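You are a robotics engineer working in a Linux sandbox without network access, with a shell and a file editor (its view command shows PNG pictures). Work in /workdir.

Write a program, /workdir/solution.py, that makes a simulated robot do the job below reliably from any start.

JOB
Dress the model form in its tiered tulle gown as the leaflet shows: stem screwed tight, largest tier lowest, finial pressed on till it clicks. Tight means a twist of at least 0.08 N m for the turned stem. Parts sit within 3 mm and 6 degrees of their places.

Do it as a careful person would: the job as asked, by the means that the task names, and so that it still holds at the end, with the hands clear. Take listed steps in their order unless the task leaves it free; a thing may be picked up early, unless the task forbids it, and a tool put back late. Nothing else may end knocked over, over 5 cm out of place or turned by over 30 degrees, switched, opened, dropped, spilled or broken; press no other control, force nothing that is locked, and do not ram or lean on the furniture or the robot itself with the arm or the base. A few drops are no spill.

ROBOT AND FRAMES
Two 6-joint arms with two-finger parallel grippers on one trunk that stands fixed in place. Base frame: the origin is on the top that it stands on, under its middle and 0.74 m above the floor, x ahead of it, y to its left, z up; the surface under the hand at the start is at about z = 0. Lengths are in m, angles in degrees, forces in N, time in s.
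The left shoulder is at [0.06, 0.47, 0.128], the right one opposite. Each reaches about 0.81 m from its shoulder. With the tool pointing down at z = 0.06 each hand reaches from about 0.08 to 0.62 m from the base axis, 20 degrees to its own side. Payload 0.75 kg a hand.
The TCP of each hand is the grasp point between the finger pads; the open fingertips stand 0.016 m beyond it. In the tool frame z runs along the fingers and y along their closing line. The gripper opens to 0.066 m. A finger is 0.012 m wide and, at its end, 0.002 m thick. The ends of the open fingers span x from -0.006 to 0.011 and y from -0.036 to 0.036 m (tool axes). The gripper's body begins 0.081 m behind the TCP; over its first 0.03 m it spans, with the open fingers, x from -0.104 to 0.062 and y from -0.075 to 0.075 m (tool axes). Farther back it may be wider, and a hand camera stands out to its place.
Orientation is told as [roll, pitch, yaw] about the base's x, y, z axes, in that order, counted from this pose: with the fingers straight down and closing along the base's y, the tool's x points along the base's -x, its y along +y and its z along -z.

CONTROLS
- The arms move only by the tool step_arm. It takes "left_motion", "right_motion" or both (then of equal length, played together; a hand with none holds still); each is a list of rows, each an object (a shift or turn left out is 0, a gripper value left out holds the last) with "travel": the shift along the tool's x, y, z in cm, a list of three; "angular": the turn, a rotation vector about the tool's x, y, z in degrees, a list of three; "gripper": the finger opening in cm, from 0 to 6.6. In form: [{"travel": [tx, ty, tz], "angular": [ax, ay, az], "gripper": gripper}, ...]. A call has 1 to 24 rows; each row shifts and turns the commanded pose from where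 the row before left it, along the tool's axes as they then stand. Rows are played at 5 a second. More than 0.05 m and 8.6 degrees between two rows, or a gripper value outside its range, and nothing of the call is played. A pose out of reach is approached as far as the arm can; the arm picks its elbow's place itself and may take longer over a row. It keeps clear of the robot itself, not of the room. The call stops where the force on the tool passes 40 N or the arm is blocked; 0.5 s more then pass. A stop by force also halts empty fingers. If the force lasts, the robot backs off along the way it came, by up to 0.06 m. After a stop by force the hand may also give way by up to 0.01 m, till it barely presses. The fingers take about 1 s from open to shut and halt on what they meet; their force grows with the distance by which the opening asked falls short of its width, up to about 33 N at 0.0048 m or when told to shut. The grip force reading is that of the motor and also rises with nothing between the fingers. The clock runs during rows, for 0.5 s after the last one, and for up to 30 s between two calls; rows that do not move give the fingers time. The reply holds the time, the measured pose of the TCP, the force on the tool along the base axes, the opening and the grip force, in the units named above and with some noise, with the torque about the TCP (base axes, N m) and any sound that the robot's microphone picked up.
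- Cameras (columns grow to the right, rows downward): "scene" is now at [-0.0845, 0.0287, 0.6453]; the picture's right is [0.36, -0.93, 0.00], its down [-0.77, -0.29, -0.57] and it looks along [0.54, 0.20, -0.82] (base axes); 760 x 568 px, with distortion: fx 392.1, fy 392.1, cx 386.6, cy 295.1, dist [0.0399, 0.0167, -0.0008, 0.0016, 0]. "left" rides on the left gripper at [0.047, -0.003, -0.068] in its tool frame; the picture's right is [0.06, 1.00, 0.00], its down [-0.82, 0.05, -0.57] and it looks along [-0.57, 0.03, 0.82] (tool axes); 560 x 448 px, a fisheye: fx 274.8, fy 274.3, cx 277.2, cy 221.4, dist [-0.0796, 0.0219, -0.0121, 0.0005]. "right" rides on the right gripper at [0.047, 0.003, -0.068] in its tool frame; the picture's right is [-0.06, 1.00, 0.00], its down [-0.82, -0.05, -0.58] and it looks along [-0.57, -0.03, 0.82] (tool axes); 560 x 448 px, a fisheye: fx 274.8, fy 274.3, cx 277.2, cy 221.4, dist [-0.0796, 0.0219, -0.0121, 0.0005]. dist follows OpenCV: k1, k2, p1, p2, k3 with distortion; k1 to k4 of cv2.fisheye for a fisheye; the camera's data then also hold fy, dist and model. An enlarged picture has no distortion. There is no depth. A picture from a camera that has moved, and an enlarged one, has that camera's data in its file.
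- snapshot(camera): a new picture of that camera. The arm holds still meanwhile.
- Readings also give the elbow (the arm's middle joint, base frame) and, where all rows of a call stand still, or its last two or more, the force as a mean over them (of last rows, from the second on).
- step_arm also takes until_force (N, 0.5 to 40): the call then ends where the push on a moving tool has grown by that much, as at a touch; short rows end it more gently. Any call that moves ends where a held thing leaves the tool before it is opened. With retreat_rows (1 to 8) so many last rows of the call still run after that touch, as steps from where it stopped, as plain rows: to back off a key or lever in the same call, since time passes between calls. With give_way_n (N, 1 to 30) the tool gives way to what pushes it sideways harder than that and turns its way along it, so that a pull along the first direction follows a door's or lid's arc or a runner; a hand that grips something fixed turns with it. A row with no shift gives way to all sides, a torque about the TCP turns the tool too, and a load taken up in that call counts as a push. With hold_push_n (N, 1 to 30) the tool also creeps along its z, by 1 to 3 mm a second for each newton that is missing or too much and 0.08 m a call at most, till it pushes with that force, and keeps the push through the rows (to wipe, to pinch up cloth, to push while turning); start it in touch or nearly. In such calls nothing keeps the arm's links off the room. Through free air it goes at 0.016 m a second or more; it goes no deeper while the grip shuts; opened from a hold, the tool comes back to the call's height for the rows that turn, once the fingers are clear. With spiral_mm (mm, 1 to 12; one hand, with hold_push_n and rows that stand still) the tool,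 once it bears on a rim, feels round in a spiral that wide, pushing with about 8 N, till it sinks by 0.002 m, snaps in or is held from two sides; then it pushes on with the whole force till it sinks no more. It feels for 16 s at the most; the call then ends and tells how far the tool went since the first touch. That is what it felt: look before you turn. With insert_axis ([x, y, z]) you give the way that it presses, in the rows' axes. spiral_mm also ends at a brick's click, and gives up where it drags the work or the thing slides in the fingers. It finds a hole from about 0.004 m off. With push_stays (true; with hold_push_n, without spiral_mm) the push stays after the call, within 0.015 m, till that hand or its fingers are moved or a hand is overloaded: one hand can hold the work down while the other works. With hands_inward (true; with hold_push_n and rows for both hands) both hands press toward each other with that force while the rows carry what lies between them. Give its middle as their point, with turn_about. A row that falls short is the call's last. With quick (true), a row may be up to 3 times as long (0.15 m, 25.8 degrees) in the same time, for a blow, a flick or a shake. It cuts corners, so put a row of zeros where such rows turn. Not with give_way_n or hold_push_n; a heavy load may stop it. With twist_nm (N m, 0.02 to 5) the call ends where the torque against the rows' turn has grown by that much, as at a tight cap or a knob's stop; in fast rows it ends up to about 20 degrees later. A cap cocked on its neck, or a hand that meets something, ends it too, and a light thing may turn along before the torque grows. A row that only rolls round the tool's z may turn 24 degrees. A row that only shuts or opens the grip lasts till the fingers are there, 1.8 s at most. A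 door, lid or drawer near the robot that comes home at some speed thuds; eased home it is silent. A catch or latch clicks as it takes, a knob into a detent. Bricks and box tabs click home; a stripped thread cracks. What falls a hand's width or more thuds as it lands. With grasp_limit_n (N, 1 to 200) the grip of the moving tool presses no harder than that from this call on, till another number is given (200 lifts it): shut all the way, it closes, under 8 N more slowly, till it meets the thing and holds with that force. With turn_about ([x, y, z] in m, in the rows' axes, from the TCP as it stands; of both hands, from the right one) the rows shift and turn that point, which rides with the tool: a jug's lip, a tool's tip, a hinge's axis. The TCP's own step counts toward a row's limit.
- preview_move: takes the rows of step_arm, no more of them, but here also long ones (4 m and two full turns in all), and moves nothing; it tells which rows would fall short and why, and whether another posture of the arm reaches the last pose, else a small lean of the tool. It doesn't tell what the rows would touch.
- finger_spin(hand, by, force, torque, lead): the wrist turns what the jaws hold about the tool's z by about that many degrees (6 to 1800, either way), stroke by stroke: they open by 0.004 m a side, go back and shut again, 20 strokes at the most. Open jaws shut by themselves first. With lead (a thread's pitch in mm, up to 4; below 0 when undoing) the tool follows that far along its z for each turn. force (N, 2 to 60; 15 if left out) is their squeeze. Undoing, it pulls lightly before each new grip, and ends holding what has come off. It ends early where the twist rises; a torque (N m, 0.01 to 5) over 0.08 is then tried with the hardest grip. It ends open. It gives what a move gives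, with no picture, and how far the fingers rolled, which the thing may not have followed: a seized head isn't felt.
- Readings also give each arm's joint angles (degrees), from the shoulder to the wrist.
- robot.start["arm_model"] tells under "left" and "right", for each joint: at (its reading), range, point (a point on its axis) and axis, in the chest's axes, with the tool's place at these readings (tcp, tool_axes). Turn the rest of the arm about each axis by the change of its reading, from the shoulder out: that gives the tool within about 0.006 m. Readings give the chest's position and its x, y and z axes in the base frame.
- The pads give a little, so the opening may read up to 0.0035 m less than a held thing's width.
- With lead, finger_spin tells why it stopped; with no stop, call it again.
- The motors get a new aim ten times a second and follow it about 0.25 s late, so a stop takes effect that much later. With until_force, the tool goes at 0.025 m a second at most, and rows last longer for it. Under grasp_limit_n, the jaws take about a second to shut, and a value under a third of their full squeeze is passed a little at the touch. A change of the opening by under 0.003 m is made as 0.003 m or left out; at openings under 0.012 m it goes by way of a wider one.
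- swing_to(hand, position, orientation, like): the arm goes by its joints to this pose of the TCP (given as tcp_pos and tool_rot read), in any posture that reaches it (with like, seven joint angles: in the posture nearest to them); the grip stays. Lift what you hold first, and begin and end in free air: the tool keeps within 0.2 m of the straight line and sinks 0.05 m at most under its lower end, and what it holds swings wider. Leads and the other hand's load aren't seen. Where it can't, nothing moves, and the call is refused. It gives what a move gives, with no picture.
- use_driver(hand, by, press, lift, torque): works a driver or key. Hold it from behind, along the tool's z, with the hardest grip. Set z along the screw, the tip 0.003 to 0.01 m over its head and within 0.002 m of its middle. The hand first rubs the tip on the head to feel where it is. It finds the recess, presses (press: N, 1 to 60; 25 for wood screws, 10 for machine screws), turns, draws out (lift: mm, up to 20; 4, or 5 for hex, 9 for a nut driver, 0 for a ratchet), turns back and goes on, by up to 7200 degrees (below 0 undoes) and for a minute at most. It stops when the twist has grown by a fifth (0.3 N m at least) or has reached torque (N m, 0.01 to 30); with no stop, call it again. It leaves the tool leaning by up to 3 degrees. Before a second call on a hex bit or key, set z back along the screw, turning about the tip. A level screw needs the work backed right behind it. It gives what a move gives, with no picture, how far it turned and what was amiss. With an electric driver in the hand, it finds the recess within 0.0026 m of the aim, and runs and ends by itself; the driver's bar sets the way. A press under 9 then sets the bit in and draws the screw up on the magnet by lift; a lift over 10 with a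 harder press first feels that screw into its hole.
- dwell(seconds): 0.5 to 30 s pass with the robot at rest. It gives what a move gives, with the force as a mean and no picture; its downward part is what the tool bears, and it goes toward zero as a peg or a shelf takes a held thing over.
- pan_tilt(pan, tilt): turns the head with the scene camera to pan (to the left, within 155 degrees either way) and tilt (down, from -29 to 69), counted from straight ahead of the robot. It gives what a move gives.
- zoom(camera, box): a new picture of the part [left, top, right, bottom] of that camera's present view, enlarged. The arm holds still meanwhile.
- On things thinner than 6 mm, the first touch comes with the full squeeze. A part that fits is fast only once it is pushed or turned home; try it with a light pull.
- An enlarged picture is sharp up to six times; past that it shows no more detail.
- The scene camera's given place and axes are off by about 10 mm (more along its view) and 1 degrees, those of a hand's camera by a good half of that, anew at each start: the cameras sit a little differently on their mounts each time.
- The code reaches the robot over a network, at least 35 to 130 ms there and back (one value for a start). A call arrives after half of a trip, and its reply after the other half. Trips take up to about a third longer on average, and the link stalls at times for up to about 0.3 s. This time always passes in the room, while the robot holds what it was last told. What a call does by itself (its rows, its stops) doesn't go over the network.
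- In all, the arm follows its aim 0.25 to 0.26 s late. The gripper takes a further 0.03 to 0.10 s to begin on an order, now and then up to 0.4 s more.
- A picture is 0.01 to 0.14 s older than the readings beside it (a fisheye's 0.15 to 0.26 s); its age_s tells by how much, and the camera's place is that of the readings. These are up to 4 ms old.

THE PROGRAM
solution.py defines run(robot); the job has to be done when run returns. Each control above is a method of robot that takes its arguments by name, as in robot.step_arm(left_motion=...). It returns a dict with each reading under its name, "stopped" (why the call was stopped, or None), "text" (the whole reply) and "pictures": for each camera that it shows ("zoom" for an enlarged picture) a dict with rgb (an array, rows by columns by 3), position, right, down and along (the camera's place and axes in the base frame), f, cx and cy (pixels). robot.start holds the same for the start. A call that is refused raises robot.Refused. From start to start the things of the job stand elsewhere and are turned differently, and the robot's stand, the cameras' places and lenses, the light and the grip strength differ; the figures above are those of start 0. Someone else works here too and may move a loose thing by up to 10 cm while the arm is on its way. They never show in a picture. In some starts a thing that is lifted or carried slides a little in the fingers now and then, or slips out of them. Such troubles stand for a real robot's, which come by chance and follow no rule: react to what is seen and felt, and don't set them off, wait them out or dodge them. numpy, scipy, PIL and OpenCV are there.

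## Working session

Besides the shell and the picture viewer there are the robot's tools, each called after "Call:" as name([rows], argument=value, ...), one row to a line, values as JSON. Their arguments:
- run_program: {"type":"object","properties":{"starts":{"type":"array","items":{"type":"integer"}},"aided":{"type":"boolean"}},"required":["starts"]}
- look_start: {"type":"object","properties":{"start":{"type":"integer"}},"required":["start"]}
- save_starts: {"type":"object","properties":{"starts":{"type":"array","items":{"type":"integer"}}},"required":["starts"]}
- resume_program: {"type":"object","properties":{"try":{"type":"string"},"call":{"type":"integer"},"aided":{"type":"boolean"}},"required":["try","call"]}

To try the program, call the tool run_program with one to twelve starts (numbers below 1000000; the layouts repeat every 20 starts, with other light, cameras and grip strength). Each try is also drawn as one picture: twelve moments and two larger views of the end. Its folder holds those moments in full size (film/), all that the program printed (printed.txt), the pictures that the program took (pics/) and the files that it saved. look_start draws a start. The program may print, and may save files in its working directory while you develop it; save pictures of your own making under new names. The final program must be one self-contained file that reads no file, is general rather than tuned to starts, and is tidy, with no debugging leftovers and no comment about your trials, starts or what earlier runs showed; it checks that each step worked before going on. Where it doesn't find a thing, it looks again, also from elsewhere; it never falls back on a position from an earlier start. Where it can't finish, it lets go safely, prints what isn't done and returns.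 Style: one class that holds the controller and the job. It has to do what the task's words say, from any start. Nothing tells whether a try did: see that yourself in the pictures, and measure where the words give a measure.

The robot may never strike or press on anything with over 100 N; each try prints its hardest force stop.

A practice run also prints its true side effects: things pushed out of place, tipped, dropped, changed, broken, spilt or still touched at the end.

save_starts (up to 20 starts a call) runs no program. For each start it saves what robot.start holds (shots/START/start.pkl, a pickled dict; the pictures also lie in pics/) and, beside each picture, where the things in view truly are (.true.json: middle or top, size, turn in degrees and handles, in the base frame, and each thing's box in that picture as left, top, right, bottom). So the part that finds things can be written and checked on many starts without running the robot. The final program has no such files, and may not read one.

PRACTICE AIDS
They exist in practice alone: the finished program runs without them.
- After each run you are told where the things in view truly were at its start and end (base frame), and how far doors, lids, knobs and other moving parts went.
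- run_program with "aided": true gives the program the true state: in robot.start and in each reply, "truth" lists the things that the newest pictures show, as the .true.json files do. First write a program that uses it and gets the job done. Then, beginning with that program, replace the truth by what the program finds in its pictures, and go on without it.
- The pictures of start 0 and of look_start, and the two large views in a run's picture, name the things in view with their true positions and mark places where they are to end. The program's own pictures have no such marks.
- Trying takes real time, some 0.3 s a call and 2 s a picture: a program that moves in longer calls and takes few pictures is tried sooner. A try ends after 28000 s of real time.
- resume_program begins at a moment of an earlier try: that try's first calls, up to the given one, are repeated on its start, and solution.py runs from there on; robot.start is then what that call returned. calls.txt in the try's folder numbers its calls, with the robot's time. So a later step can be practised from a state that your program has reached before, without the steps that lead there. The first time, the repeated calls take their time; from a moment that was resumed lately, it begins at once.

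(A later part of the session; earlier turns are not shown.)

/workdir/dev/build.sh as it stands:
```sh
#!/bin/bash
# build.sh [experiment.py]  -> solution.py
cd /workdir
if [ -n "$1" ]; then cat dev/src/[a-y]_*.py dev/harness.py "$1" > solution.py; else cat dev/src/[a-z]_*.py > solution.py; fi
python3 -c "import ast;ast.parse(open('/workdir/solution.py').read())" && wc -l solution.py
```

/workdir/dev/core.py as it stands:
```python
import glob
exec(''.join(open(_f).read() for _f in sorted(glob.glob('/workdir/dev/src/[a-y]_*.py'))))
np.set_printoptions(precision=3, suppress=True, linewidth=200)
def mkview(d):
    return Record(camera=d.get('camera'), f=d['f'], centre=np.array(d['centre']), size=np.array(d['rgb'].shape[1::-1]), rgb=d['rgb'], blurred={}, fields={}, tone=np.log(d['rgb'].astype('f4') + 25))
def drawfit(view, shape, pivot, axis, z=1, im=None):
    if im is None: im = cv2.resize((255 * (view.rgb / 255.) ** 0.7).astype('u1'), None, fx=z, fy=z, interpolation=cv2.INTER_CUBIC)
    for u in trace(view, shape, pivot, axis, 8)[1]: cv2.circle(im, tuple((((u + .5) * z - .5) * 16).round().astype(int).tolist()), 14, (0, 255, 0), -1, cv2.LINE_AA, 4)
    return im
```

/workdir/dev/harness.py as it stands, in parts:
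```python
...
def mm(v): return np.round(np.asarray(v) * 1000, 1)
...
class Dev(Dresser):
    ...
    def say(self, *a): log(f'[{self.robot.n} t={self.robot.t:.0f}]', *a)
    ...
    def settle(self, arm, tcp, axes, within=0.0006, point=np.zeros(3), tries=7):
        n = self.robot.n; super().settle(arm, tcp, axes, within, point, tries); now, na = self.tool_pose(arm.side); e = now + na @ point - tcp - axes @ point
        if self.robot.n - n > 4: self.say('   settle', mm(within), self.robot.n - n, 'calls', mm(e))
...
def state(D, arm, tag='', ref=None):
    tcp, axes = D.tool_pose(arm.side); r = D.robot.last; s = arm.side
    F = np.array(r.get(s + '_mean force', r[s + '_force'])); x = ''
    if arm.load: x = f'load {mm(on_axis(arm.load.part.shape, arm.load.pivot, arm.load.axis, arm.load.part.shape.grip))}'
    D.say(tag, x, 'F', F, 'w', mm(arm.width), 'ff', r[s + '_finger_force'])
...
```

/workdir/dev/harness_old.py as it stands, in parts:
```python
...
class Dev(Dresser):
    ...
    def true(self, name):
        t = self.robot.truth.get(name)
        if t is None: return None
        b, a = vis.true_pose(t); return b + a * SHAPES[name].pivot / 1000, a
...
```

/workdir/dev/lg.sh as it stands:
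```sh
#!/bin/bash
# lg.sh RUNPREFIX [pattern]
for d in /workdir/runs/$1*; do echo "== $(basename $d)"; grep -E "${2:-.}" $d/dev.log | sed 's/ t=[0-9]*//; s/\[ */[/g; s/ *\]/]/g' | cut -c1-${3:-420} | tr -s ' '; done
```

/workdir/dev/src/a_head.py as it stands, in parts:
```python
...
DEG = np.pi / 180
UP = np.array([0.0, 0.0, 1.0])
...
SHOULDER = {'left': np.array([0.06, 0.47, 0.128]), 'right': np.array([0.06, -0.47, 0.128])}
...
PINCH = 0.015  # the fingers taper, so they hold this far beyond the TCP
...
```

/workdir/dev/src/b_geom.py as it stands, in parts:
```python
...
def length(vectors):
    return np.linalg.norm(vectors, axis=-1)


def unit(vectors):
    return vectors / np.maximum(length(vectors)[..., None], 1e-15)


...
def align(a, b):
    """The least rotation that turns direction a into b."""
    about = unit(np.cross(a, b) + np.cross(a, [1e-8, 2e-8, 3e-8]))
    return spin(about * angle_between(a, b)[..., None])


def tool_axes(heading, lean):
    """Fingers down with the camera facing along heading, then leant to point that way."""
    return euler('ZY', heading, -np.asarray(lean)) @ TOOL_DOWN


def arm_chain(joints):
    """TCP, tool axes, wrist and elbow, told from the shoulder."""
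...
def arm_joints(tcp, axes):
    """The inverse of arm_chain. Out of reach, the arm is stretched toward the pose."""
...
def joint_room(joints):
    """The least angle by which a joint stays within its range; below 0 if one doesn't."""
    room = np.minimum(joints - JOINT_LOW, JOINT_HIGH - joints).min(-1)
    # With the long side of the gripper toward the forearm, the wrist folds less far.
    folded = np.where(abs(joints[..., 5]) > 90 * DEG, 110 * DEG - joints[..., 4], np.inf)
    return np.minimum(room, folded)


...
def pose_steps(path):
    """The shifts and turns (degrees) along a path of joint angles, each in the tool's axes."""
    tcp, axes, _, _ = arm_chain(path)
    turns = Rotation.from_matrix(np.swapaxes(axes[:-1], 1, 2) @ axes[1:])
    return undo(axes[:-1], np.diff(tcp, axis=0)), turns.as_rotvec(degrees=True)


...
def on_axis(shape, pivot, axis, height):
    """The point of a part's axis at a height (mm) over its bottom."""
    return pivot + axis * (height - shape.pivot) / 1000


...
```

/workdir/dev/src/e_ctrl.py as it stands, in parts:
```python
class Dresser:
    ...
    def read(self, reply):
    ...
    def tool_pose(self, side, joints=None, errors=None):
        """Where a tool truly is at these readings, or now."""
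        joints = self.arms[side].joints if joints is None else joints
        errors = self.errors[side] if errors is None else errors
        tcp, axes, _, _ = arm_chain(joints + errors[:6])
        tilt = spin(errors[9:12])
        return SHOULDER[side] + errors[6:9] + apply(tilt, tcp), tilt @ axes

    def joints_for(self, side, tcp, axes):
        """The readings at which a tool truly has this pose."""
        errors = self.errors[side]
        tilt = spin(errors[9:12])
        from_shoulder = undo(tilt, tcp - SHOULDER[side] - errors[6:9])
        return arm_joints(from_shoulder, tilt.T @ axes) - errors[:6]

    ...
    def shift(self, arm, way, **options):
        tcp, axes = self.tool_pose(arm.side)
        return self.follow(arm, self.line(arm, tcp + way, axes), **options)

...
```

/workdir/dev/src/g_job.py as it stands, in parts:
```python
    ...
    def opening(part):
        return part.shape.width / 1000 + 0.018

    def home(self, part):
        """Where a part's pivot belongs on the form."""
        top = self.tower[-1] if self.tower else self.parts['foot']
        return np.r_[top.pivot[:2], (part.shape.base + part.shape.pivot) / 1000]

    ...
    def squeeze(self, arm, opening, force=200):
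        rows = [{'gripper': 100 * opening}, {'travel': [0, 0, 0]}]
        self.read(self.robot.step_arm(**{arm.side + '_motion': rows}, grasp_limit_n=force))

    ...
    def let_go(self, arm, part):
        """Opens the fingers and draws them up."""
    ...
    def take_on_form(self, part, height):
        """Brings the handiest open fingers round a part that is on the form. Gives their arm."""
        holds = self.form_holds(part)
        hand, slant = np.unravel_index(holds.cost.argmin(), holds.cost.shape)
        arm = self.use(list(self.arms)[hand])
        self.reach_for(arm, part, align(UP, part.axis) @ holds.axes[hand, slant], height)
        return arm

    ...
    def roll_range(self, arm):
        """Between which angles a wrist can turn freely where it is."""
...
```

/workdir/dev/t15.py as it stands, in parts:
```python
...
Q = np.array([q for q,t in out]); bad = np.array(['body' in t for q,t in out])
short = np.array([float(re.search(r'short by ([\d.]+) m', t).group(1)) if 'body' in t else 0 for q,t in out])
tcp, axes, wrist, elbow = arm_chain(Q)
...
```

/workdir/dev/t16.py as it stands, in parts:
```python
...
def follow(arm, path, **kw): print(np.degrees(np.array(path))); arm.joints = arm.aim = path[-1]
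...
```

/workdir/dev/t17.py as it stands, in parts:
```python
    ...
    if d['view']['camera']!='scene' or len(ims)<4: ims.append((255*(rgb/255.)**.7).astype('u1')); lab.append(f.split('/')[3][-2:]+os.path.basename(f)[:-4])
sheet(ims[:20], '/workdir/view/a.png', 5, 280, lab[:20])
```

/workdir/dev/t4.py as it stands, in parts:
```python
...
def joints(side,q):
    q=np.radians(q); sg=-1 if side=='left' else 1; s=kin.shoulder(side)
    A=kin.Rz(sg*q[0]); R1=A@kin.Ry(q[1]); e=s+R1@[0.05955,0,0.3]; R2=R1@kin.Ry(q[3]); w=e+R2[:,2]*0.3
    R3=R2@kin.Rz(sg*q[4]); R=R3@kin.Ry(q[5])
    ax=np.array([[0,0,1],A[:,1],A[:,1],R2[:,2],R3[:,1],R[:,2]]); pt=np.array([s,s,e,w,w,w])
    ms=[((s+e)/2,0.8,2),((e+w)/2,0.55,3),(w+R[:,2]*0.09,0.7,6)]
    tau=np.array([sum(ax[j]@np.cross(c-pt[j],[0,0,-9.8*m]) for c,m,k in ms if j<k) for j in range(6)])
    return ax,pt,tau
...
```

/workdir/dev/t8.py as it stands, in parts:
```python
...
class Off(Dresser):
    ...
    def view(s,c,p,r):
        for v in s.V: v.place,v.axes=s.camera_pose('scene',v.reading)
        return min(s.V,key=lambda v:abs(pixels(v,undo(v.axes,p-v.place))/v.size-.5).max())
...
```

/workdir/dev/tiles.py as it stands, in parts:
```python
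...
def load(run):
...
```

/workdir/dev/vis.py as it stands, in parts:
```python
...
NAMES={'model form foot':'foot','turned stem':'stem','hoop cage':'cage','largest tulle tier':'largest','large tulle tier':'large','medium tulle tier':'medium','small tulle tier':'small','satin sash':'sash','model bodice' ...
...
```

```bash
cd /workdir/dev; cp -r src src_bak2; cat > x13.py <<'EOF'
def roll2(D, arm, angle, sink=0):
    turn = angle - arm.aim[5]; count = int(abs(turn) / (23 * DEG)) + 1
    rows = [{'travel': [0, 0, 100 * sink]}] * (sink != 0) + [{'angular': [0, 0, turn / DEG / count]}] * count + [{'travel': [0, 0, 0]}] * 2
    reply = D.read(D.robot.step_arm(**{arm.side + '_motion': rows}))
    tcp, axes, _, _ = arm_chain(np.r_[arm.aim[:5], angle]); arm.aim = arm_joints(tcp + sink * axes[:, 2], axes)
    if reply['stopped']: arm.aim = arm.joints
    return reply
@guard
def run(robot):
    D = Dev(robot, '/workdir/runs/029_start44/states/121.pkl'); part = D.parts['stem']
    arm = D.take_on_form(part, part.shape.grip); s = arm.side
    centre = on_axis(part.shape, D.home(part), UP, part.shape.grip + 2)
    first, last = D.roll_range(arm); turned = 0; over = 0
    def tr():
        D.view('scene', centre, 0.08); t = D.robot.truth
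        return f"stem {t['stem']['yaw']} {t['stem']['centre']} foot {t['foot']['yaw']} {t['foot']['centre']}"
    D.say(tr())
    for stroke in range(6):
        roll2(D, arm, first); _, axes = D.tool_pose(s)
        D.settle(arm, centre + PINCH * UP, align(axes[:, 2], -UP) @ axes, 0.0007, PINCH * UP)
        D.squeeze(arm, 0, 24); sag = arm.sag
        r = D.shift(arm, -0.003 * UP, rest=2); arm.sag = sag; state(D, arm, 'preload')
        while arm.aim[5] < last - 2 * DEG and over < 14:
            step = min((46 if turned < 1040 else 6) * DEG, last - arm.aim[5]); turned += step / DEG
            r = roll2(D, arm, arm.aim[5] + step, 0.0015 * step / 2 / np.pi)
            T = [r[s + '_ft_torque'][2]]
            if turned > 1040: T += [D.robot.dwell(seconds=0.5)[s + '_ft_torque'][2] for _ in range(2)]
            over += np.mean(T) > 0.1
            D.say(f'{turned:.0f} aim {arm.aim[5]/DEG:.0f} at {arm.joints[5]/DEG:.1f} T', T, 'F', r.get(s + '_mean force'), 'z', mm(D.tool_pose(s)[0][2]), tr() if turned > 1040 else '')
        D.shift(arm, 0.0005 * UP, rest=1); arm.sag = sag
        D.squeeze(arm, D.opening(part)); D.say('open', tr())
        if over >= 14: break
    D.let_go(arm, part)
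EOF
./build.sh dev/x13.py
```

```text
1697 solution.py
```

Call:
resume_program(try="029_start44", call=121, aided=true)

```text
start 44: the program ran to its end; ended at 191 s after 21 calls; force stops 0; side effects: gown stem is still touched; picture: runs/031_start44/film.png
truly, at the start (base frame, m): model form foot middle [0.317, 0.054, 0.017], turned -115.0 degrees; hoop cage middle [0.153, 0.089, 0.038], turned -87.0 degrees; largest tulle tier middle [0.436, 0.455, 0.056], turned 88.0 degrees; large tulle tier middle [0.396, 0.231, 0.046], turned 84.0 degrees; medium tulle tier middle [0.316, -0.138, 0.04], turned 108.0 degrees; small tulle tier middle [0.456, 0.08, 0.033], turned 88.0 degrees; satin sash middle [0.208, 0.202, 0.014], turned 132.0 degrees; model bodice middle [0.271, 0.381, 0.04], turned 176.0 degrees; neck ruff middle [0.092, 0.283, 0.006], turned 114.0 degrees; pearl choker middle [0.271, 0.284, 0.004], turned -110.0 degrees; turned stem middle [0.189, 0.314, 0.014], turned -19.0 degrees; neck finial middle [0.285, 0.467, 0.01], turned 63.0 degrees; feed block middle [0.445, -0.5, 0.027], turned -90.0 degrees; rubber buffer middle [0.295, -0.418, 0.007], turned -90.0 degrees; thumb nut middle [0.445, -0.595, 0.008], turned 90.0 degrees; fluter yoke middle [0.39, -0.325, 0.014], turned -90.0 degrees
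truly, at the end (base frame, m): model form foot middle [0.317, 0.054, 0.017], turned -115.0 degrees; hoop cage middle [0.153, 0.089, 0.038], turned -87.0 degrees; largest tulle tier middle [0.436, 0.455, 0.056], turned 88.0 degrees; large tulle tier middle [0.396, 0.231, 0.046], turned 84.0 degrees; medium tulle tier middle [0.316, -0.138, 0.04], turned 108.0 degrees; small tulle tier middle [0.456, 0.08, 0.033], turned 88.0 degrees; satin sash middle [0.208, 0.202, 0.014], turned 132.0 degrees; model bodice middle [0.271, 0.381, 0.04], turned 176.0 degrees; neck ruff middle [0.092, 0.283, 0.006], turned 114.0 degrees; pearl choker middle [0.271, 0.284, 0.004], turned -110.0 degrees; turned stem middle [0.317, 0.054, 0.049], turned 55.0 degrees; neck finial middle [0.285, 0.467, 0.01], turned 63.0 degrees; rubber buffer middle [0.295, -0.418, 0.007], turned -90.0 degrees; feed block middle [0.445, -0.5, 0.027], turned -90.0 degrees; half bearing middle [0.22, -0.418, 0.008], turned -90.0 degrees; rubber buffer middle [0.295, -0.362, 0.007], turned -90.0 degrees
all last):
  File "solution.py", line 1662, in g
    try: f(robot)
         ~^^^^^^^
  File "solution.py", line 1689, in run
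    r = roll2(D, arm, arm.aim[5] + step, 0.0015 * step / 2 / np.pi)
  File "solution.py", line 1667, in roll2
    rows = [{'travel': [0, 0, 100 * sink]}] * (sink != 0) + [{'angular': [0, 0, turn / DEG / count]}] * count + [{'travel': [0, 0, 0]}] * 2
           ~~~~~~~~~~~~~~~~~~~~~~~~~~~~~~~~~^~~~~~~~~~~~~
TypeError: can't multiply sequence by non-int of type 'numpy.bool'
```

```bash
cd /workdir/dev; sed -i 's/\* (sink != 0) +/* int(sink != 0) +/' x13.py; ./build.sh dev/x13.py
```

```text
1697 solution.py
```

Call:
resume_program(try="029_start44", call=121, aided=true)

```text
start 44: the program ran to its end; ended at 341 s after 141 calls; force stops 0; side effects: none; picture: runs/032_start44/film.png
truly, at the start (base frame, m): model form foot middle [0.317, 0.054, 0.017], turned -115.0 degrees; hoop cage middle [0.153, 0.089, 0.038], turned -87.0 degrees; largest tulle tier middle [0.436, 0.455, 0.056], turned 88.0 degrees; large tulle tier middle [0.396, 0.231, 0.046], turned 84.0 degrees; medium tulle tier middle [0.316, -0.138, 0.04], turned 108.0 degrees; small tulle tier middle [0.456, 0.08, 0.033], turned 88.0 degrees; satin sash middle [0.208, 0.202, 0.014], turned 132.0 degrees; model bodice middle [0.271, 0.381, 0.04], turned 176.0 degrees; neck ruff middle [0.092, 0.283, 0.006], turned 114.0 degrees; pearl choker middle [0.271, 0.284, 0.004], turned -110.0 degrees; turned stem middle [0.189, 0.314, 0.014], turned -19.0 degrees; neck finial middle [0.285, 0.467, 0.01], turned 63.0 degrees; feed block middle [0.445, -0.5, 0.027], turned -90.0 degrees; rubber buffer middle [0.295, -0.418, 0.007], turned -90.0 degrees; thumb nut middle [0.445, -0.595, 0.008], turned 90.0 degrees; fluter yoke middle [0.39, -0.325, 0.014], turned -90.0 degrees
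truly, at the end (base frame, m): model form foot middle [0.317, 0.054, 0.017], turned -117.0 degrees; hoop cage middle [0.153, 0.089, 0.038], turned -87.0 degrees; largest tulle tier middle [0.436, 0.455, 0.056], turned 88.0 degrees; large tulle tier middle [0.396, 0.231, 0.046], turned 84.0 degrees; medium tulle tier middle [0.316, -0.138, 0.04], turned 108.0 degrees; small tulle tier middle [0.456, 0.08, 0.033], turned 88.0 degrees; satin sash middle [0.208, 0.202, 0.014], turned 132.0 degrees; model bodice middle [0.271, 0.381, 0.04], turned 176.0 degrees; neck ruff middle [0.092, 0.283, 0.006], turned 114.0 degrees; pearl choker middle [0.271, 0.284, 0.004], turned -110.0 degrees; turned stem middle [0.317, 0.054, 0.046], turned -31.0 degrees; neck finial middle [0.285, 0.467, 0.01], turned 63.0 degrees; rubber buffer middle [0.295, -0.418, 0.007], turned -90.0 degrees; feed block middle [0.445, -0.5, 0.027], turned -90.0 degrees; half bearing middle [0.22, -0.418, 0.008], turned -90.0 degrees; rubber buffer middle [0.295, -0.362, 0.007], turned -90.0 degrees
```

```bash
cd /workdir; dev/lg.sh 032 'aim|open|preload|NOTE|Error' 200
```

```text
== 032_start44
[129] preload F [-1.23 2.33 10.18] w 26.4 ff 22.1
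[130] 46 aim -94 at -94.5 T [0.04] F [-0.44, 0.92, 6.62] z 63.0 
[131] 92 aim -48 at -48.9 T [0.03] F [-0.16, 0.91, 6.96] z 63.1 
[132] 138 aim -2 at -2.6 T [0.03] F [1.22, -0.23, 8.65] z 62.7 
[133] 184 aim 44 at 43.1 T [0.02] F [1.01, -0.66, 9.24] z 62.2 
[134] 230 aim 90 at 89.3 T [0.04] F [-2.32, 3.65, 7.79] z 62.0 
[135] 276 aim 136 at 135.0 T [0.01] F [-2.34, 3.99, 7.87] z 61.8 
[136] 280 aim 140 at 139.4 T [0.04] F [-1.54, 3.17, 10.52] z 61.7 
[139] open stem 54.0 [0.317, 0.054, 0.049] foot -115.0 [0.317, 0.054, 0.017]
[143] preload F [-0.81 0.81 8.62] w 26.4 ff 22.1
[144] 326 aim -94 at -94.6 T [0.02] F [-2.65, 3.54, 10.51] z 62.1 
[145] 372 aim -48 at -48.6 T [-0.01] F [-2.3, 3.92, 10.31] z 62.2 
[146] 418 aim -2 at -2.6 T [0.04] F [-1.73, 4.08, 5.9] z 62.0 
[147] 464 aim 44 at 43.7 T [0.02] F [-0.1, 1.89, 5.19] z 62.0 
[148] 510 aim 90 at 89.5 T [0.0] F [-0.25, 0.76, 4.75] z 61.5 
[149] 556 aim 136 at 135.5 T [0.01] F [-0.37, 1.23, 4.53] z 61.3 
[150] 560 aim 140 at 139.1 T [0.04] F [-1.7, 2.09, 1.83] z 61.3 
[153] open stem 135.0 [0.317, 0.054, 0.048] foot -115.0 [0.317, 0.054, 0.017]
[162] preload F [0.02 1.11 12.08] w 26.4 ff 21.7
[163] 606 aim -94 at -94.3 T [0.06] F [-0.65, 2.62, 9.15] z 61.7 
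[164] 652 aim -48 at -48.5 T [0.05] F [-0.63, 1.26, 8.59] z 61.6 
[165] 698 aim -2 at -2.3 T [0.06] F [-1.18, 2.62, 5.14] z 61.6 
[166] 744 aim 44 at 43.8 T [0.07] F [-1.14, 1.73, 7.4] z 61.4 
[167] 790 aim 90 at 89.9 T [-0.01] F [-0.74, 2.22, 11.05] z 61.2 
[168] 836 aim 136 at 135.6 T [-0.01] F [-2.66, 4.77, 9.79] z 60.9 
[169] 839 aim 140 at 139.1 T [0.02] F [-1.79, 3.49, 9.74] z 60.9 
[172] open stem -144.0 [0.317, 0.054, 0.047] foot -115.0 [0.317, 0.054, 0.017]
[182] preload F [0.86 -1.7 2.06] w 26.4 ff 21.4
[183] 885 aim -94 at -94.8 T [0.05] F [0.44, -0.52, 3.9] z 65.7 
[184] 931 aim -48 at -48.8 T [0.02] F [-0.39, 0.83, 3.75] z 65.5 
[185] 977 aim -2 at -2.9 T [0.03] F [0.89, -0.23, 3.78] z 65.3 
[186] 1023 aim 44 at 43.0 T [0.03] F [0.96, -1.23, 3.1] z 65.1 
[190] 1069 aim 90 at 88.7 T [0.09, 0.1, 0.06] F [0.37, -1.32, 2.39] z 64.9 stem -16.0 [0.317, 0.054, 0.046] foot -115.0 [0.317, 0.054, 0.017]
[194] 1075 aim 96 at 94.3 T [0.17, 0.12, 0.19] F [-0.71, 1.05, 0.4] z 64.9 stem -22.0 [0.317, 0.054, 0.046] foot -115.0 [0.317, 0.054, 0.017]
[198] 1081 aim 102 at 100.5 T [0.17, 0.14, 0.12] F [0.92, -1.47, 3.96] z 64.9 stem -27.0 [0.317, 0.054, 0.046] foot -115.0 [0.317, 0.054, 0.017]
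[202] 1087 aim 108 at 105.8 T [0.29, 0.28, 0.29] F [-1.67, 1.29, 0.01] z 64.9 stem -31.0 [0.316, 0.054, 0.046] foot -116.0 [0.316, 0.054, 0.017]
[206] 1093 aim 114 at 112.4 T [0.25, 0.27, 0.26] F [0.71, -1.81, 2.25] z 65.0 stem -31.0 [0.316, 0.054, 0.046] foot -116.0 [0.316, 0.054, 0.017]
[210] 1099 aim 120 at 118.1 T [0.2, 0.17, 0.15] F [-0.64, 0.46, -0.09] z 65.0 stem -31.0 [0.316, 0.054, 0.046] foot -116.0 [0.316, 0.054, 0.017]
[214] 1105 aim 126 at 124.1 T [0.21, 0.2, 0.18] F [-0.84, 1.02, -0.19] z 65.1 stem -31.0 [0.316, 0.054, 0.046] foot -116.0 [0.316, 0.054, 0.017]
[218] 1111 aim 132 at 129.9 T [0.34, 0.34, 0.28] F [0.38, -1.33, 2.79] z 65.0 stem -31.0 [0.316, 0.054, 0.046] foot -116.0 [0.316, 0.054, 0.017]
[222] 1117 aim 138 at 135.8 T [0.27, 0.27, 0.21] F [-0.9, 1.53, -0.03] z 65.1 stem -31.0 [0.316, 0.054, 0.046] foot -117.0 [0.316, 0.054, 0.017]
[225] open stem -31.0 [0.316, 0.054, 0.046] foot -117.0 [0.316, 0.054, 0.017]
[233] preload F [0.76 -1.35 8.05] w 26.6 ff 22.2
[237] 1123 aim -134 at -135.0 T [0.14, 0.15, 0.12] F [-0.17, -0.7, 2.03] z 65.2 stem -31.0 [0.316, 0.054, 0.046] foot -117.0 [0.316, 0.054, 0.017]
[241] 1129 aim -128 at -129.1 T [0.3, 0.26, 0.24] F [-2.38, 2.56, -0.16] z 65.3 stem -31.0 [0.317, 0.054, 0.046] foot -117.0 [0.317, 0.054, 0.017]
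[245] 1135 aim -122 at -123.3 T [0.32, 0.24, 0.27] F [-1.81, 2.01, 0.01] z 65.3 stem -31.0 [0.317, 0.054, 0.046] foot -117.0 [0.317, 0.054, 0.017]
[249] 1141 aim -116 at -117.1 T [0.25, 0.18, 0.25] F [-0.88, -0.75, 2.79] z 65.1 stem -31.0 [0.317, 0.054, 0.046] foot -117.0 [0.317, 0.054, 0.017]
[253] 1147 aim -110 at -110.9 T [0.15, 0.11, 0.11] F [0.0, -1.05, 2.11] z 65.0 stem -31.0 [0.317, 0.054, 0.046] foot -117.0 [0.317, 0.054, 0.017]
[257] 1153 aim -104 at -105.5 T [0.25, 0.2, 0.21] F [-1.69, 0.92, 0.88] z 64.9 stem -31.0 [0.317, 0.054, 0.046] foot -117.0 [0.317, 0.054, 0.017]
[260] open stem -31.0 [0.317, 0.054, 0.046] foot -117.0 [0.317, 0.054, 0.017]
```

```bash
cd /workdir; dev/lg.sh 032 'settle' 200; dev/lg.sh 029 'settle' 200 | head -50
```

```text
== 032_start44
[160] settle 0.7 6 calls [-0. 0.2 0.6]
[180] settle 0.7 7 calls [0.4 -0.6 2.6]
[231] settle 0.7 5 calls [-0.3 -0.1 -0.]
== 029_start40
[81] settle 0.8 6 calls [0.1 0.2 -0.6]
[118] settle 0.8 7 calls [-0.4 -1. 2.2]
[161] settle 0.7 7 calls [0.2 -0.1 -0.2]
[178] settle 0.7 7 calls [-0.1 -0.8 0.5]
[219] settle 0.8 7 calls [-0.3 0.3 -3.6]
[306] settle 0.8 5 calls [-0.3 0.7 0.2]
[341] settle 0.8 6 calls [0.4 -0. -0.5]
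== 029_start44
[133] settle 0.7 6 calls [-0.3 0.1 -0.3]
[175] settle 0.7 7 calls [0.7 0.6 -0.2]
[232] settle 0.7 6 calls [0.2 0.1 0.3]
[355] settle 0.8 7 calls [0.6 0.3 0.3]
== 029_start53
[168] settle 0.7 7 calls [0.3 0.6 0.4]
[183] settle 0.7 5 calls [0.1 -0.3 0.6]
[224] settle 0.8 5 calls [0.2 0.4 -0.7]
[311] settle 0.8 6 calls [0.4 0.1 0.2]
[375] settle 0.8 7 calls [-1.1 -1. -2.3]
```

```bash
cd /workdir/dev; cat t13.py; python3 - <<'EOF'
import pickle, json, glob, numpy as np, sys
sys.path.insert(0,'/workdir/dev')
import vis
for s in range(20):
    T={}
    for f in glob.glob(f'/workdir/shots/{s}/**/*.true.json',recursive=True):
        d=json.load(open(f)); d = d if isinstance(d,list) else d['things']
        for t in d:
            if t['name'] in vis.NAMES: T[vis.NAMES[t['name']]]=t
    near=[(k,round(np.hypot(t['centre'][0]-.06,t['centre'][1]-.47),3),t['tilt']) for k,t in T.items() if np.hypot(t['centre'][0]-.06,t['centre'][1]-.47)<0.19]
    pole=[(k,round(np.hypot(t['centre'][0],t['centre'][1]),3)) for k,t in T.items() if np.hypot(t['centre'][0],t['centre'][1])<0.19]
    print(s,near,pole)
EOF
```

```text
# offline planner check
import sys,json,pickle,time
from core import *
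import vis
class Fake:
    class Refused(Exception): pass
    def __init__(s,start): s.start=start
class Sim(Dresser):
    def follow(s,arm,path,**kw):
        arm.joints=arm.aim=np.array(path[-1]); s.worst=min(s.worst,joint_room(np.array(path)).min())
        if 'grip' in kw: arm.width=kw['grip']
        return {}
    def settle(s,arm,tcp,axes,*a,**k): s.follow(arm,s.line(arm,tcp,axes))
    def squeeze(s,arm,o,f=200): arm.width=o
    def sight(s,*a,**k): return Record()
    def note(s,*a): pass
    def check_load(s,arm): arm.width=arm.load.part.shape.width/1000
def truth(L):
    T={}
    for c in ('left','right','scene'):
        d=json.load(open(f'/workdir/shots/{L}/pics/000_{c}.true.json')); d=d if isinstance(d,list) else d['things']
        for t in d:
            if t['name'] in vis.NAMES: T[vis.NAMES[t['name']]]=t
    return T
def setup(L):
    D=Sim(Fake(pickle.load(open(f'/workdir/shots/{L}/start.pkl','rb')))); T=truth(L); D.worst=9
    if len(T)<12:
        import tiles
        T={**tiles.load([r for r in tiles.RUNS if r.endswith(str(20+L))][0])[1],**T}
    for n,p in D.parts.items():
        b,a=vis.true_pose(T[n]); c=np.array(T[n]['centre'])
        if a[2]>.99: a=UP
        p.pivot,p.axis,p.lost=c+a*(p.shape.pivot/1000-vis.HEIGHT[n]/2000),a,False
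    D.mark_area()
    for a in D.arms.values(): a.calibrated=True; a.joints=a.aim=PARKED[a.side]
    D.tower=[D.parts['foot']]
    return D
def lean(ax): return np.degrees(np.arctan2(-ax[2,0],-ax[2,2])).round()
def simulate(L):
    D=setup(L); out=[]; t0=time.process_time()
    try:
        while len(D.tower)<12:
            D.park_both(); part=D.next_part()
            for o in list(D.parts.values())[len(D.tower)+1:]:
                if len(D.tower)>1 and D.in_the_way(o):
                    m=D.plan(o,to_form=False); out.append(f'CLEAR:{o.name}'); D.set_down(D.pick(o,m),m)
            txt=part.name[:3]
            out.append(txt)
            for i in range(5):
                m=D.plan(part); arm=D.pick(part,m); out[-1]+=f'.{m.side[0].upper()}{lean(m.take):.0f}'+(f'>{lean(m.put):.0f}' if lean(m.put)!=lean(m.take) else '')
                if m.final: break
                D.set_down(arm,m)
            tcp,axes=D.carrying(arm.load,D.home(part),UP,m.put)
            D.travel(arm,D.joints_for(arm.side,tcp+(part.shape.slide+part.shape.mouth+30)/1000*UP,axes)); D.settle(arm,tcp,axes); D.let_go(arm,part)
            if part.name=='stem':
                arm=D.take_on_form(part,26); r=np.degrees(D.roll_range(arm)); out[-1]+=f'({arm.side[0]}{r[1]-r[0]:.0f})'; D.let_go(arm,part)
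            if part.name=='finial': arm=D.take_on_form(part,17); D.let_go(arm,part)
            D.tower.append(part)
        D.park_both()
    except Setback as e: out.append(f'!!! {e}')
    print(L,f'{time.process_time()-t0:.0f}s room{np.degrees(D.worst):.0f}',' '.join(out),flush=True)
if __name__=='__main__':
    for L in eval(sys.argv[1]): simulate(L)
0 [('ruff', np.float64(0.163), 0)] [('choker', np.float64(0.141))]
1 [] [('cage', np.float64(0.153)), ('bodice', np.float64(0.172))]
2 [('ruff', np.float64(0.135), 0)] [('choker', np.float64(0.121))]
3 [] [('choker', np.float64(0.16))]
4 [('ruff', np.float64(0.19), 0)] [('cage', np.float64(0.177))]
5 [] []
6 [('finial', np.float64(0.13), 90)] [('stem', np.float64(0.18))]
7 [('ruff', np.float64(0.139), 0)] []
8 [('bodice', np.float64(0.159), 0), ('ruff', np.float64(0.146), 0)] [('cage', np.float64(0.144))]
9 [] [('cage', np.float64(0.168)), ('bodice', np.float64(0.172))]
10 [] [('sash', np.float64(0.159)), ('stem', np.float64(0.133))]
11 [('ruff', np.float64(0.143), 0)] [('cage', np.float64(0.153)), ('finial', np.float64(0.185))]
12 [('sash', np.float64(0.143), 0)] [('cage', np.float64(0.15))]
13 [('bodice', np.float64(0.165), 0), ('ruff', np.float64(0.145), 0)] []
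14 [('ruff', np.float64(0.154), 0)] [('choker', np.float64(0.144))]
15 [('ruff', np.float64(0.189), 0)] []
16 [('ruff', np.float64(0.188), 0), ('stem', np.float64(0.144), 90)] []
17 [('finial', np.float64(0.142), 90)] [('sash', np.float64(0.126))]
18 [] [('bodice', np.float64(0.178)), ('finial', np.float64(0.189))]
19 [('bodice', np.float64(0.143), 0)] [('finial', np.float64(0.186))]
```

```bash
cd /workdir/dev; cat > x14.py <<'EOF'
@guard
def run(robot):
    D = Dev(robot); arm = D.arms['left']; out = []; rng = np.random.default_rng(1)
    for centre, at, n in ((SHOULDER['left'] * [1, 1, 0], [0.33, 0.42, 0.2], 700), (np.zeros(3), [0.3, 0.15, 0.25], 300)):
        D.follow(arm, [D.joints_for('left', np.array(at), tool_axes(-0.3, 0))], grip=0.042, rest=2); k = 0
        while k < n:
            th = rng.uniform(-100, 40) * DEG if centre[1] else rng.uniform(-20, 70) * DEG
            z = rng.choice([0.008, 0.008, 0.014, 0.04, 0.061, 0.11, 0.16])
            base = th if centre[1] else np.arctan2(0.15 * np.sin(th) - 0.47, 0.15 * np.cos(th) - 0.06)
            axes = tool_axes(base + rng.uniform(-160, 160) * DEG, rng.uniform(-38, 52) * DEG)
            way = np.array([np.cos(th), np.sin(th), 0])
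            tcps = centre + np.array([0.27, 0.08])[:, None] * way + z * UP - PINCH * axes[:, 2] - SHOULDER['left']
            line = arm_joints(np.linspace(tcps[0], tcps[1], 20), axes)
            ok = joint_room(line) > -1 * DEG
            if not ok[:13].all(): continue
            last = line[np.r_[ok, False].argmin() - 1]
            path = np.vstack([np.linspace(arm.aim, line[0], 4), last])
            rows = [{'travel': (100 * s).tolist(), 'angular': t.tolist()} for s, t in zip(*pose_steps(path))]
            try: txt = robot.preview_move(left_motion=rows)['text']
            except robot.Refused as e: txt = 'refused'
            out.append((bool(centre[1]), line[0], last, txt)); k += 1
    pickle.dump(out, open('prev.pkl', 'wb'))
EOF
./build.sh dev/x14.py
```

```text
1686 solution.py
```

Call:
run_program(starts=[2])

```text
start 2: the program ran to its end; ended at 125 s after 1002 calls; force stops 0; side effects: none; picture: runs/033_start2/film.png
truly, at the start (base frame, m): model form foot middle [0.196, 0.177, 0.017], turned -154.0 degrees; hoop cage middle [0.318, -0.026, 0.038], turned -122.0 degrees; largest tulle tier middle [0.411, 0.437, 0.056], turned 90.0 degrees; large tulle tier middle [0.44, 0.255, 0.046], turned 90.0 degrees; medium tulle tier middle [0.514, -0.116, 0.04], turned -170.0 degrees; small tulle tier middle [0.465, 0.08, 0.033], turned 90.0 degrees; satin sash middle [0.312, 0.149, 0.014], turned 130.0 degrees; model bodice middle [0.255, 0.498, 0.04], turned 170.0 degrees; neck ruff middle [0.065, 0.335, 0.006], turned 69.0 degrees; pearl choker middle [0.093, 0.077, 0.004], turned -96.0 degrees; turned stem middle [0.258, 0.325, 0.014], turned 68.0 degrees; neck finial middle [0.264, 0.425, 0.01], turned -85.0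 degrees; feed block middle [0.445, -0.5, 0.027], turned -90.0 degrees; rubber buffer middle [0.295, -0.418, 0.007], turned -90.0 degrees; thumb nut middle [0.445, -0.595, 0.008], turned 90.0 degrees; fluter yoke middle [0.39, -0.325, 0.014], turned -90.0 degrees
truly, at the end (base frame, m): model form foot middle [0.196, 0.177, 0.017], turned -154.0 degrees; hoop cage middle [0.318, -0.026, 0.038], turned -122.0 degrees; largest tulle tier middle [0.411, 0.437, 0.056], turned 90.0 degrees; large tulle tier middle [0.44, 0.255, 0.046], turned 90.0 degrees; medium tulle tier middle [0.514, -0.116, 0.04], turned -170.0 degrees; small tulle tier middle [0.465, 0.08, 0.033], turned 90.0 degrees; satin sash middle [0.312, 0.149, 0.014], turned 130.0 degrees; model bodice middle [0.255, 0.498, 0.04], turned 170.0 degrees; neck ruff middle [0.065, 0.335, 0.006], turned 69.0 degrees; pearl choker middle [0.093, 0.077, 0.004], turned -96.0 degrees; turned stem middle [0.258, 0.325, 0.014], turned 68.0 degrees; neck finial middle [0.264, 0.425, 0.01], turned -85.0 degrees; feed block middle [0.445, -0.5, 0.027], turned -90.0 degrees; rubber buffer middle [0.295, -0.418, 0.007], turned -90.0 degrees; thumb nut middle [0.445, -0.595, 0.008], turned 90.0 degrees; fluter yoke middle [0.39, -0.325, 0.014], turned -90.0 degrees
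```

```bash
cd /workdir/dev; cat > t18.py <<'EOF'
import pickle, collections, re
from core import *
from scipy.optimize import least_squares
out = pickle.load(open('/workdir/runs/033_start2/prev.pkl','rb'))
c = collections.Counter((b, re.sub(r'short by.*','',t)[:110]) for b,_,_,t in out)
for k,v in c.most_common(10): print(v,k)
def boundary(base):
    T=[];A=[];free=[]
    for b,q0,q1,t in out:
        if b!=base: continue
        t0,a,_,_=arm_chain(q0); t1=arm_chain(q1)[0]
        if t.startswith("left hand would fall short: row 4 (row 4: the arm would meet the robot's body"):
            s=float(re.search(r'short by ([\d.]+) m', t).group(1)); T.append(t1+unit(t0-t1)*s); A.append(a)
        elif 'every' in t: free.append((t1,a))
    return np.array(T), np.array(A), free
if __name__=='__main__':
    T,A,free=boundary(True); Q=arm_joints(T,A); tcp=T+[0,0,.128]
    print(len(T))
    def model(p, tcp, A):
        B=tcp+A@[p[0],p[1],p[2]]; return length(B-[p[5],p[6],p[3]])-p[4]
    low=(tcp+A@[0,0,PINCH])[:,2]<0.07
    r=least_squares(lambda p: model(p,tcp[low],A[low]),[0,0,-.07,.02,.18,0,0],loss='soft_l1',f_scale=0.002); print(r.x, np.percentile(1000*r.fun,[2,10,25,50,75,90,98]))
    g=model(r.x,tcp,A)
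    lean=np.degrees(np.arctan2(-A[:,2,0],-A[:,2,2]))
    im=np.full((500,1500,3),255,'u1')
    for k,(x,lo,hi) in enumerate(((np.degrees(Q[:,5]),-180,180),(lean,-40,55),(np.degrees(Q[:,0]),-130,70))):
        for xx,gg,z in zip(x,g,(tcp+A@[0,0,PINCH])[:,2]): cv2.circle(im,(int(k*500+(xx-lo)/(hi-lo)*480+10),int(250-gg*6000)),2,(0,0,255) if z<0.02 else (0,160,0) if z<0.07 else (255,0,0),-1)
    for y in (190,250,310): cv2.line(im,(0,y),(1500,y),(0,0,0))
    cv2.imwrite('/workdir/view/a.png',im)
EOF
python3 t18.py
```

```text
557 (True, "left hand would fall short: row 4 (row 4: the arm would meet the robot's body; ")
152 (False, "left hand would fall short: row 4 (row 4: the arm would meet the robot's body; ")
148 (False, 'every row is in reach')
140 (True, 'every row is in reach')
3 (True, "left hand would fall short: row 4 (row 4: the arm can't take that pose from this posture; ")
557
[-0.006 -0.001 -0.08   0.015  0.198 -0.007  0.007] [-19.234 -12.523  -6.927   0.071   6.394  13.026  21.021]
```

View /workdir/view/a.png

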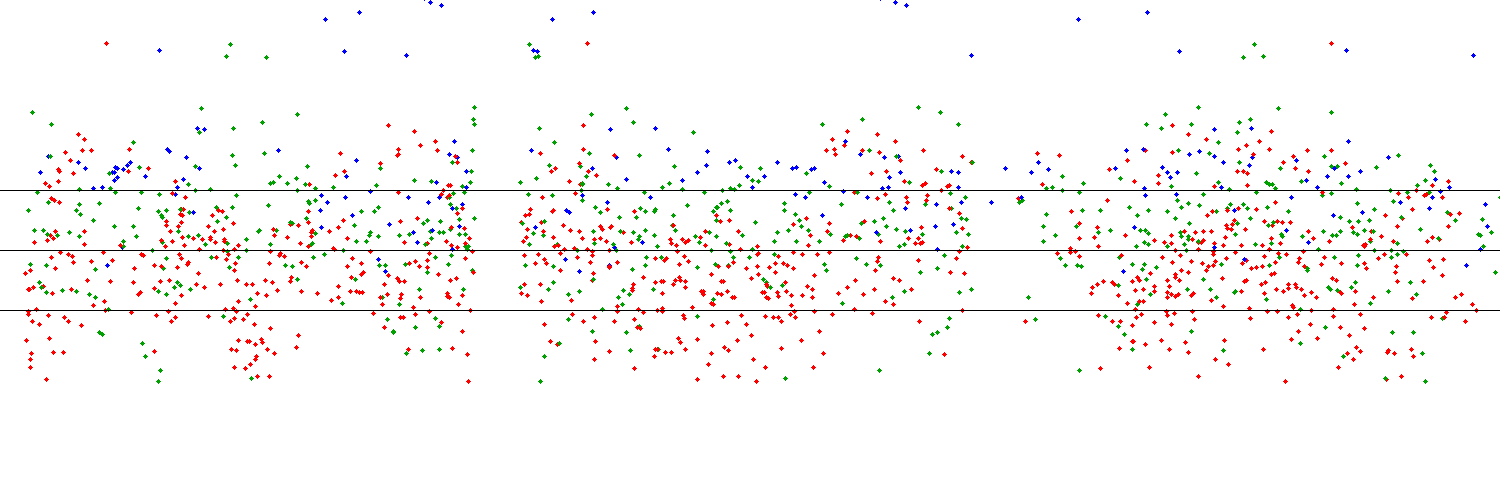

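```bash
cd /workdir/dev; cat > t19.py <<'EOF'
from t18 import *
from scipy.optimize import differential_evolution
fr=[]
for b,q0,q1,t in out:
    m=re.search(r'short by ([\d.]+) m and ([\d.]+)', t)
    if m and b: L=length(arm_chain(q0)[0]-arm_chain(q1)[0]); fr.append((round(1000*L),round(1000*(L-float(m.group(1)))),float(m.group(2))))
print(sorted(fr)[-60:]); print(np.histogram([f[2] for f in fr],[0,.1,1,3,10,100])[0])
EOF
python3 t19.py | tail -2
```

```text
[(190, 159, 0.0), (190, 160, 0.0), (190, 161, 0.0), (190, 161, 0.0), (190, 163, 0.0), (190, 164, 0.0), (190, 164, 0.0), (190, 165, 0.0), (190, 165, 0.0), (190, 167, 0.0), (190, 171, 0.0), (190, 171, 0.0), (190, 172, 0.0), (190, 175, 0.0), (190, 175, 0.0), (190, 175, 0.0), (190, 175, 0.0), (190, 175, 0.0), (190, 176, 0.0), (190, 176, 0.0), (190, 178, 0.0), (190, 178, 0.0), (190, 179, 0.0), (190, 181, 0.0), (190, 181, 0.0), (190, 181, 0.0), (190, 181, 0.0), (190, 182, 0.0), (190, 182, 0.0), (190, 182, 0.0), (190, 183, 0.0), (190, 183, 0.0), (190, 183, 0.0), (190, 183, 0.0), (190, 184, 0.0), (190, 184, 0.0), (190, 184, 0.0), (190, 184, 0.0), (190, 184, 0.0), (190, 184, 0.0), (190, 184, 0.0), (190, 184, 0.0), (190, 184, 0.0), (190, 184, 0.0), (190, 184, 0.0), (190, 185, 0.0), (190, 185, 0.0), (190, 185, 0.0), (190, 185, 0.0), (190, 185, 0.0), (190, 186, 0.0), (190, 186, 0.0), (190, 186, 0.0), (190, 186, 0.0), (190, 187, 0.0), (190, 187, 0.0), (190, 187, 0.0), (190, 187, 0.0), (190, 187, 0.0), (190, 187, 0.0)]
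[560   0   0   0   0]
```

```bash
cd /workdir/dev; cat > t19.py <<'EOF'
from t18 import *
T,A,free=boundary(True); tcp=T+[0,0,.128]
FT=np.array([f[0] for f in free])+[0,0,.128]; FA=np.array([f[1] for f in free])
def model(p, tcp, A, K, M):
    H=p[:4*K].reshape(K,4); B=p[4*K:].reshape(M,4)
    H=np.vstack([H,H*[1,-1,1,1]]); B=np.vstack([B,B*[1,-1,1,1]])
    P=tcp[:,None]+np.einsum('nij,pj->npi',A,H[:,:3])
    return (length(P[:,:,None]-B[:,:3])-H[:,3][:,None]-B[:,3]).min((1,2))
rng=np.random.default_rng(0)
for K,M in ((2,2),(3,2),(4,3)):
    best=None
    for trial in range(14):
        H=np.c_[rng.uniform(-.08,.06,K),rng.uniform(0,.06,K),rng.uniform(-.15,0,K),np.full(K,.04)]
        B=np.c_[rng.uniform(-.03,.03,M),rng.uniform(0,.03,M),np.linspace(0.02,.13,M),np.full(M,.07)]
        r=least_squares(lambda p: np.r_[model(p,tcp,A,K,M),np.minimum(model(p,FT,FA,K,M),0)],np.r_[H.ravel(),B.ravel()],loss='soft_l1',f_scale=0.002,max_nfev=60)
        if best is None or r.cost<best.cost: best=r
    print(K,M,best.x.reshape(-1,4),np.percentile(1000*best.fun[:len(T)],[1,5,25,50,75,95,99]).round(1))
EOF
python3 t19.py | sed -n '/^2 2/,$p'
```

```text
2 2 [[-0.003  0.017 -0.087  1.609]
 [-0.001  0.025 -0.029  1.584]
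 [ 0.042  0.182 -7.571  6.036]
 [ 0.015 -0.015  0.047 -1.465]] [-11.6  -8.4  -3.    0.1   3.9  11.8  37.1]
3 2 [[-0.009  0.032 -0.115  0.091]
 [-0.001  0.023 -0.022  0.059]
 [ 0.021  0.04  -0.048  0.047]
 [-0.024  0.046  0.062  0.03 ]
 [ 0.037  0.027  0.056  0.035]] [-15.6  -8.7  -2.4  -0.1   3.   10.6  43.3]
4 3 [[-0.003  0.053 -0.104  0.029]
 [-0.104  0.017 -0.132  0.011]
 [-0.     0.023 -0.031  0.023]
 [ 0.065 -0.015 -0.087 -0.012]
 [ 0.034  0.025  0.055  0.078]
 [-0.025  0.04   0.057  0.078]
 [ 0.003  0.002  0.167  0.037]] [-12.   -7.8  -3.   -0.    3.2   8.   11.6]
```

```bash
cd /workdir/dev; cat > t19.py <<'EOF'
from t18 import *
import sys
def table(base, zs):
    rows=[]
    for b,q0,q1,t in out:
        if b!=base: continue
        t0,a,_,_=arm_chain(q0); t1=arm_chain(q1)[0]; m=re.search(r'short by ([\d.]+) m', t)
        p=t1+unit(t0-t1)*(float(m.group(1)) if m else 0)+a@[0,0,PINCH]+SHOULDER['left']
        c=SHOULDER['left'] if base else np.zeros(3); d=(p-c)[:2]
        if not zs[0]<p[2]<zs[1]: continue
        rows.append((np.degrees(np.arcsin(-a[:2,2]@unit(d))), np.degrees(np.arctan2(-a[2,0],-a[2,2])), 1000*length(d), np.degrees(np.arctan2(d[1],d[0])), m is not None))
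    R=np.array(rows)
    for lo in range(-40,50,10):
        s=R[(R[:,0]>=lo)&(R[:,0]<lo+10)]
        if len(s): print(' inward lean',lo,lo+10,'n',len(s),'hit',int(s[:,4].sum()),'r',np.percentile(s[:,2],[0,25,50,75,100]).round())
for zs in ((0,.02),(.03,.05),(.05,.07),(.1,.12)):
    print('base',zs); table(True,zs)
for zs in ((0,.02),(.03,.2)):
    print('pole',zs); table(False,zs)
EOF
python3 t19.py | sed -n '/^base/,$p'
```

```text
base (0, 0.02)
 inward lean -40 -30 n 6 hit 6 r [206. 211. 215. 219. 233.]
 inward lean -30 -20 n 23 hit 23 r [202. 216. 220. 229. 251.]
 inward lean -20 -10 n 33 hit 33 r [156. 190. 199. 206. 221.]
 inward lean -10 0 n 82 hit 82 r [144. 165. 171. 180. 204.]
 inward lean 0 10 n 80 hit 80 r [131. 151. 158. 162. 175.]
 inward lean 10 20 n 44 hit 44 r [120. 133. 140. 144. 157.]
 inward lean 20 30 n 21 hit 21 r [106. 120. 125. 133. 140.]
 inward lean 30 40 n 5 hit 5 r [105. 106. 109. 113. 115.]
base (0.03, 0.05)
 inward lean -40 -30 n 3 hit 3 r [194. 201. 208. 209. 210.]
 inward lean -30 -20 n 10 hit 10 r [175. 182. 191. 193. 222.]
 inward lean -20 -10 n 14 hit 14 r [144. 166. 176. 180. 197.]
 inward lean -10 0 n 22 hit 22 r [131. 156. 160. 165. 174.]
 inward lean 0 10 n 31 hit 31 r [126. 141. 150. 155. 160.]
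 inward lean 10 20 n 16 hit 16 r [120. 124. 135. 139. 146.]
 inward lean 20 30 n 10 hit 10 r [119. 122. 130. 132. 136.]
 inward lean 30 40 n 2 hit 1 r [120. 123. 125. 128. 130.]
base (0.05, 0.07)
 inward lean -40 -30 n 5 hit 5 r [157. 174. 181. 184. 187.]
 inward lean -30 -20 n 4 hit 4 r [156. 158. 161. 166. 173.]
 inward lean -20 -10 n 15 hit 15 r [138. 151. 153. 155. 175.]
 inward lean -10 0 n 24 hit 24 r [134. 143. 146. 151. 155.]
 inward lean 0 10 n 26 hit 26 r [118. 134. 143. 146. 150.]
 inward lean 10 20 n 5 hit 5 r [124. 131. 131. 132. 142.]
 inward lean 20 30 n 7 hit 7 r [120. 125. 133. 136. 138.]
 inward lean 30 40 n 2 hit 2 r [123. 124. 124. 125. 125.]
base (0.1, 0.12)
 inward lean -40 -30 n 3 hit 3 r [125. 128. 131. 132. 132.]
 inward lean -30 -20 n 8 hit 8 r [111. 121. 129. 144. 149.]
 inward lean -20 -10 n 11 hit 10 r [ 80.  94.  99. 106. 117.]
 inward lean -10 0 n 22 hit 18 r [80. 83. 86. 91. 99.]
 inward lean 0 10 n 27 hit 14 r [80. 80. 84. 86. 95.]
 inward lean 10 20 n 22 hit 6 r [80. 80. 80. 83. 90.]
 inward lean 20 30 n 6 hit 0 r [80. 80. 80. 80. 80.]
 inward lean 30 40 n 2 hit 0 r [ 90.  92.  95.  97. 100.]
pole (0, 0.02)
 inward lean -40 -30 n 8 hit 8 r [136. 139. 144. 185. 202.]
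 inward lean -30 -20 n 9 hit 9 r [110. 116. 140. 179. 184.]
 inward lean -20 -10 n 15 hit 15 r [ 86. 110. 116. 123. 171.]
 inward lean -10 0 n 29 hit 28 r [ 80.  94.  97. 104. 119.]
 inward lean 0 10 n 32 hit 29 r [ 80.  87.  89.  98. 150.]
 inward lean 10 20 n 11 hit 1 r [80. 80. 80. 80. 83.]
 inward lean 20 30 n 11 hit 0 r [80. 80. 80. 80. 80.]
 inward lean 30 40 n 4 hit 0 r [80. 80. 80. 80. 80.]
 inward lean 40 50 n 2 hit 0 r [80. 80. 80. 80. 80.]
pole (0.03, 0.2)
 inward lean -40 -30 n 8 hit 8 r [ 83.  88. 100. 113. 140.]
 inward lean -30 -20 n 16 hit 12 r [ 80.  93. 107. 121. 169.]
 inward lean -20 -10 n 22 hit 15 r [ 80.  82.  98. 105. 145.]
 inward lean -10 0 n 42 hit 18 r [ 80.  80.  80.  88. 120.]
 inward lean 0 10 n 38 hit 4 r [ 80.  80.  80.  80. 100.]
 inward lean 10 20 n 23 hit 0 r [80. 80. 80. 80. 80.]
 inward lean 20 30 n 15 hit 0 r [80. 80. 80. 80. 80.]
 inward lean 30 40 n 7 hit 0 r [80. 80. 80. 80. 80.]
 inward lean 40 50 n 3 hit 0 r [80. 80. 80. 80. 80.]
```

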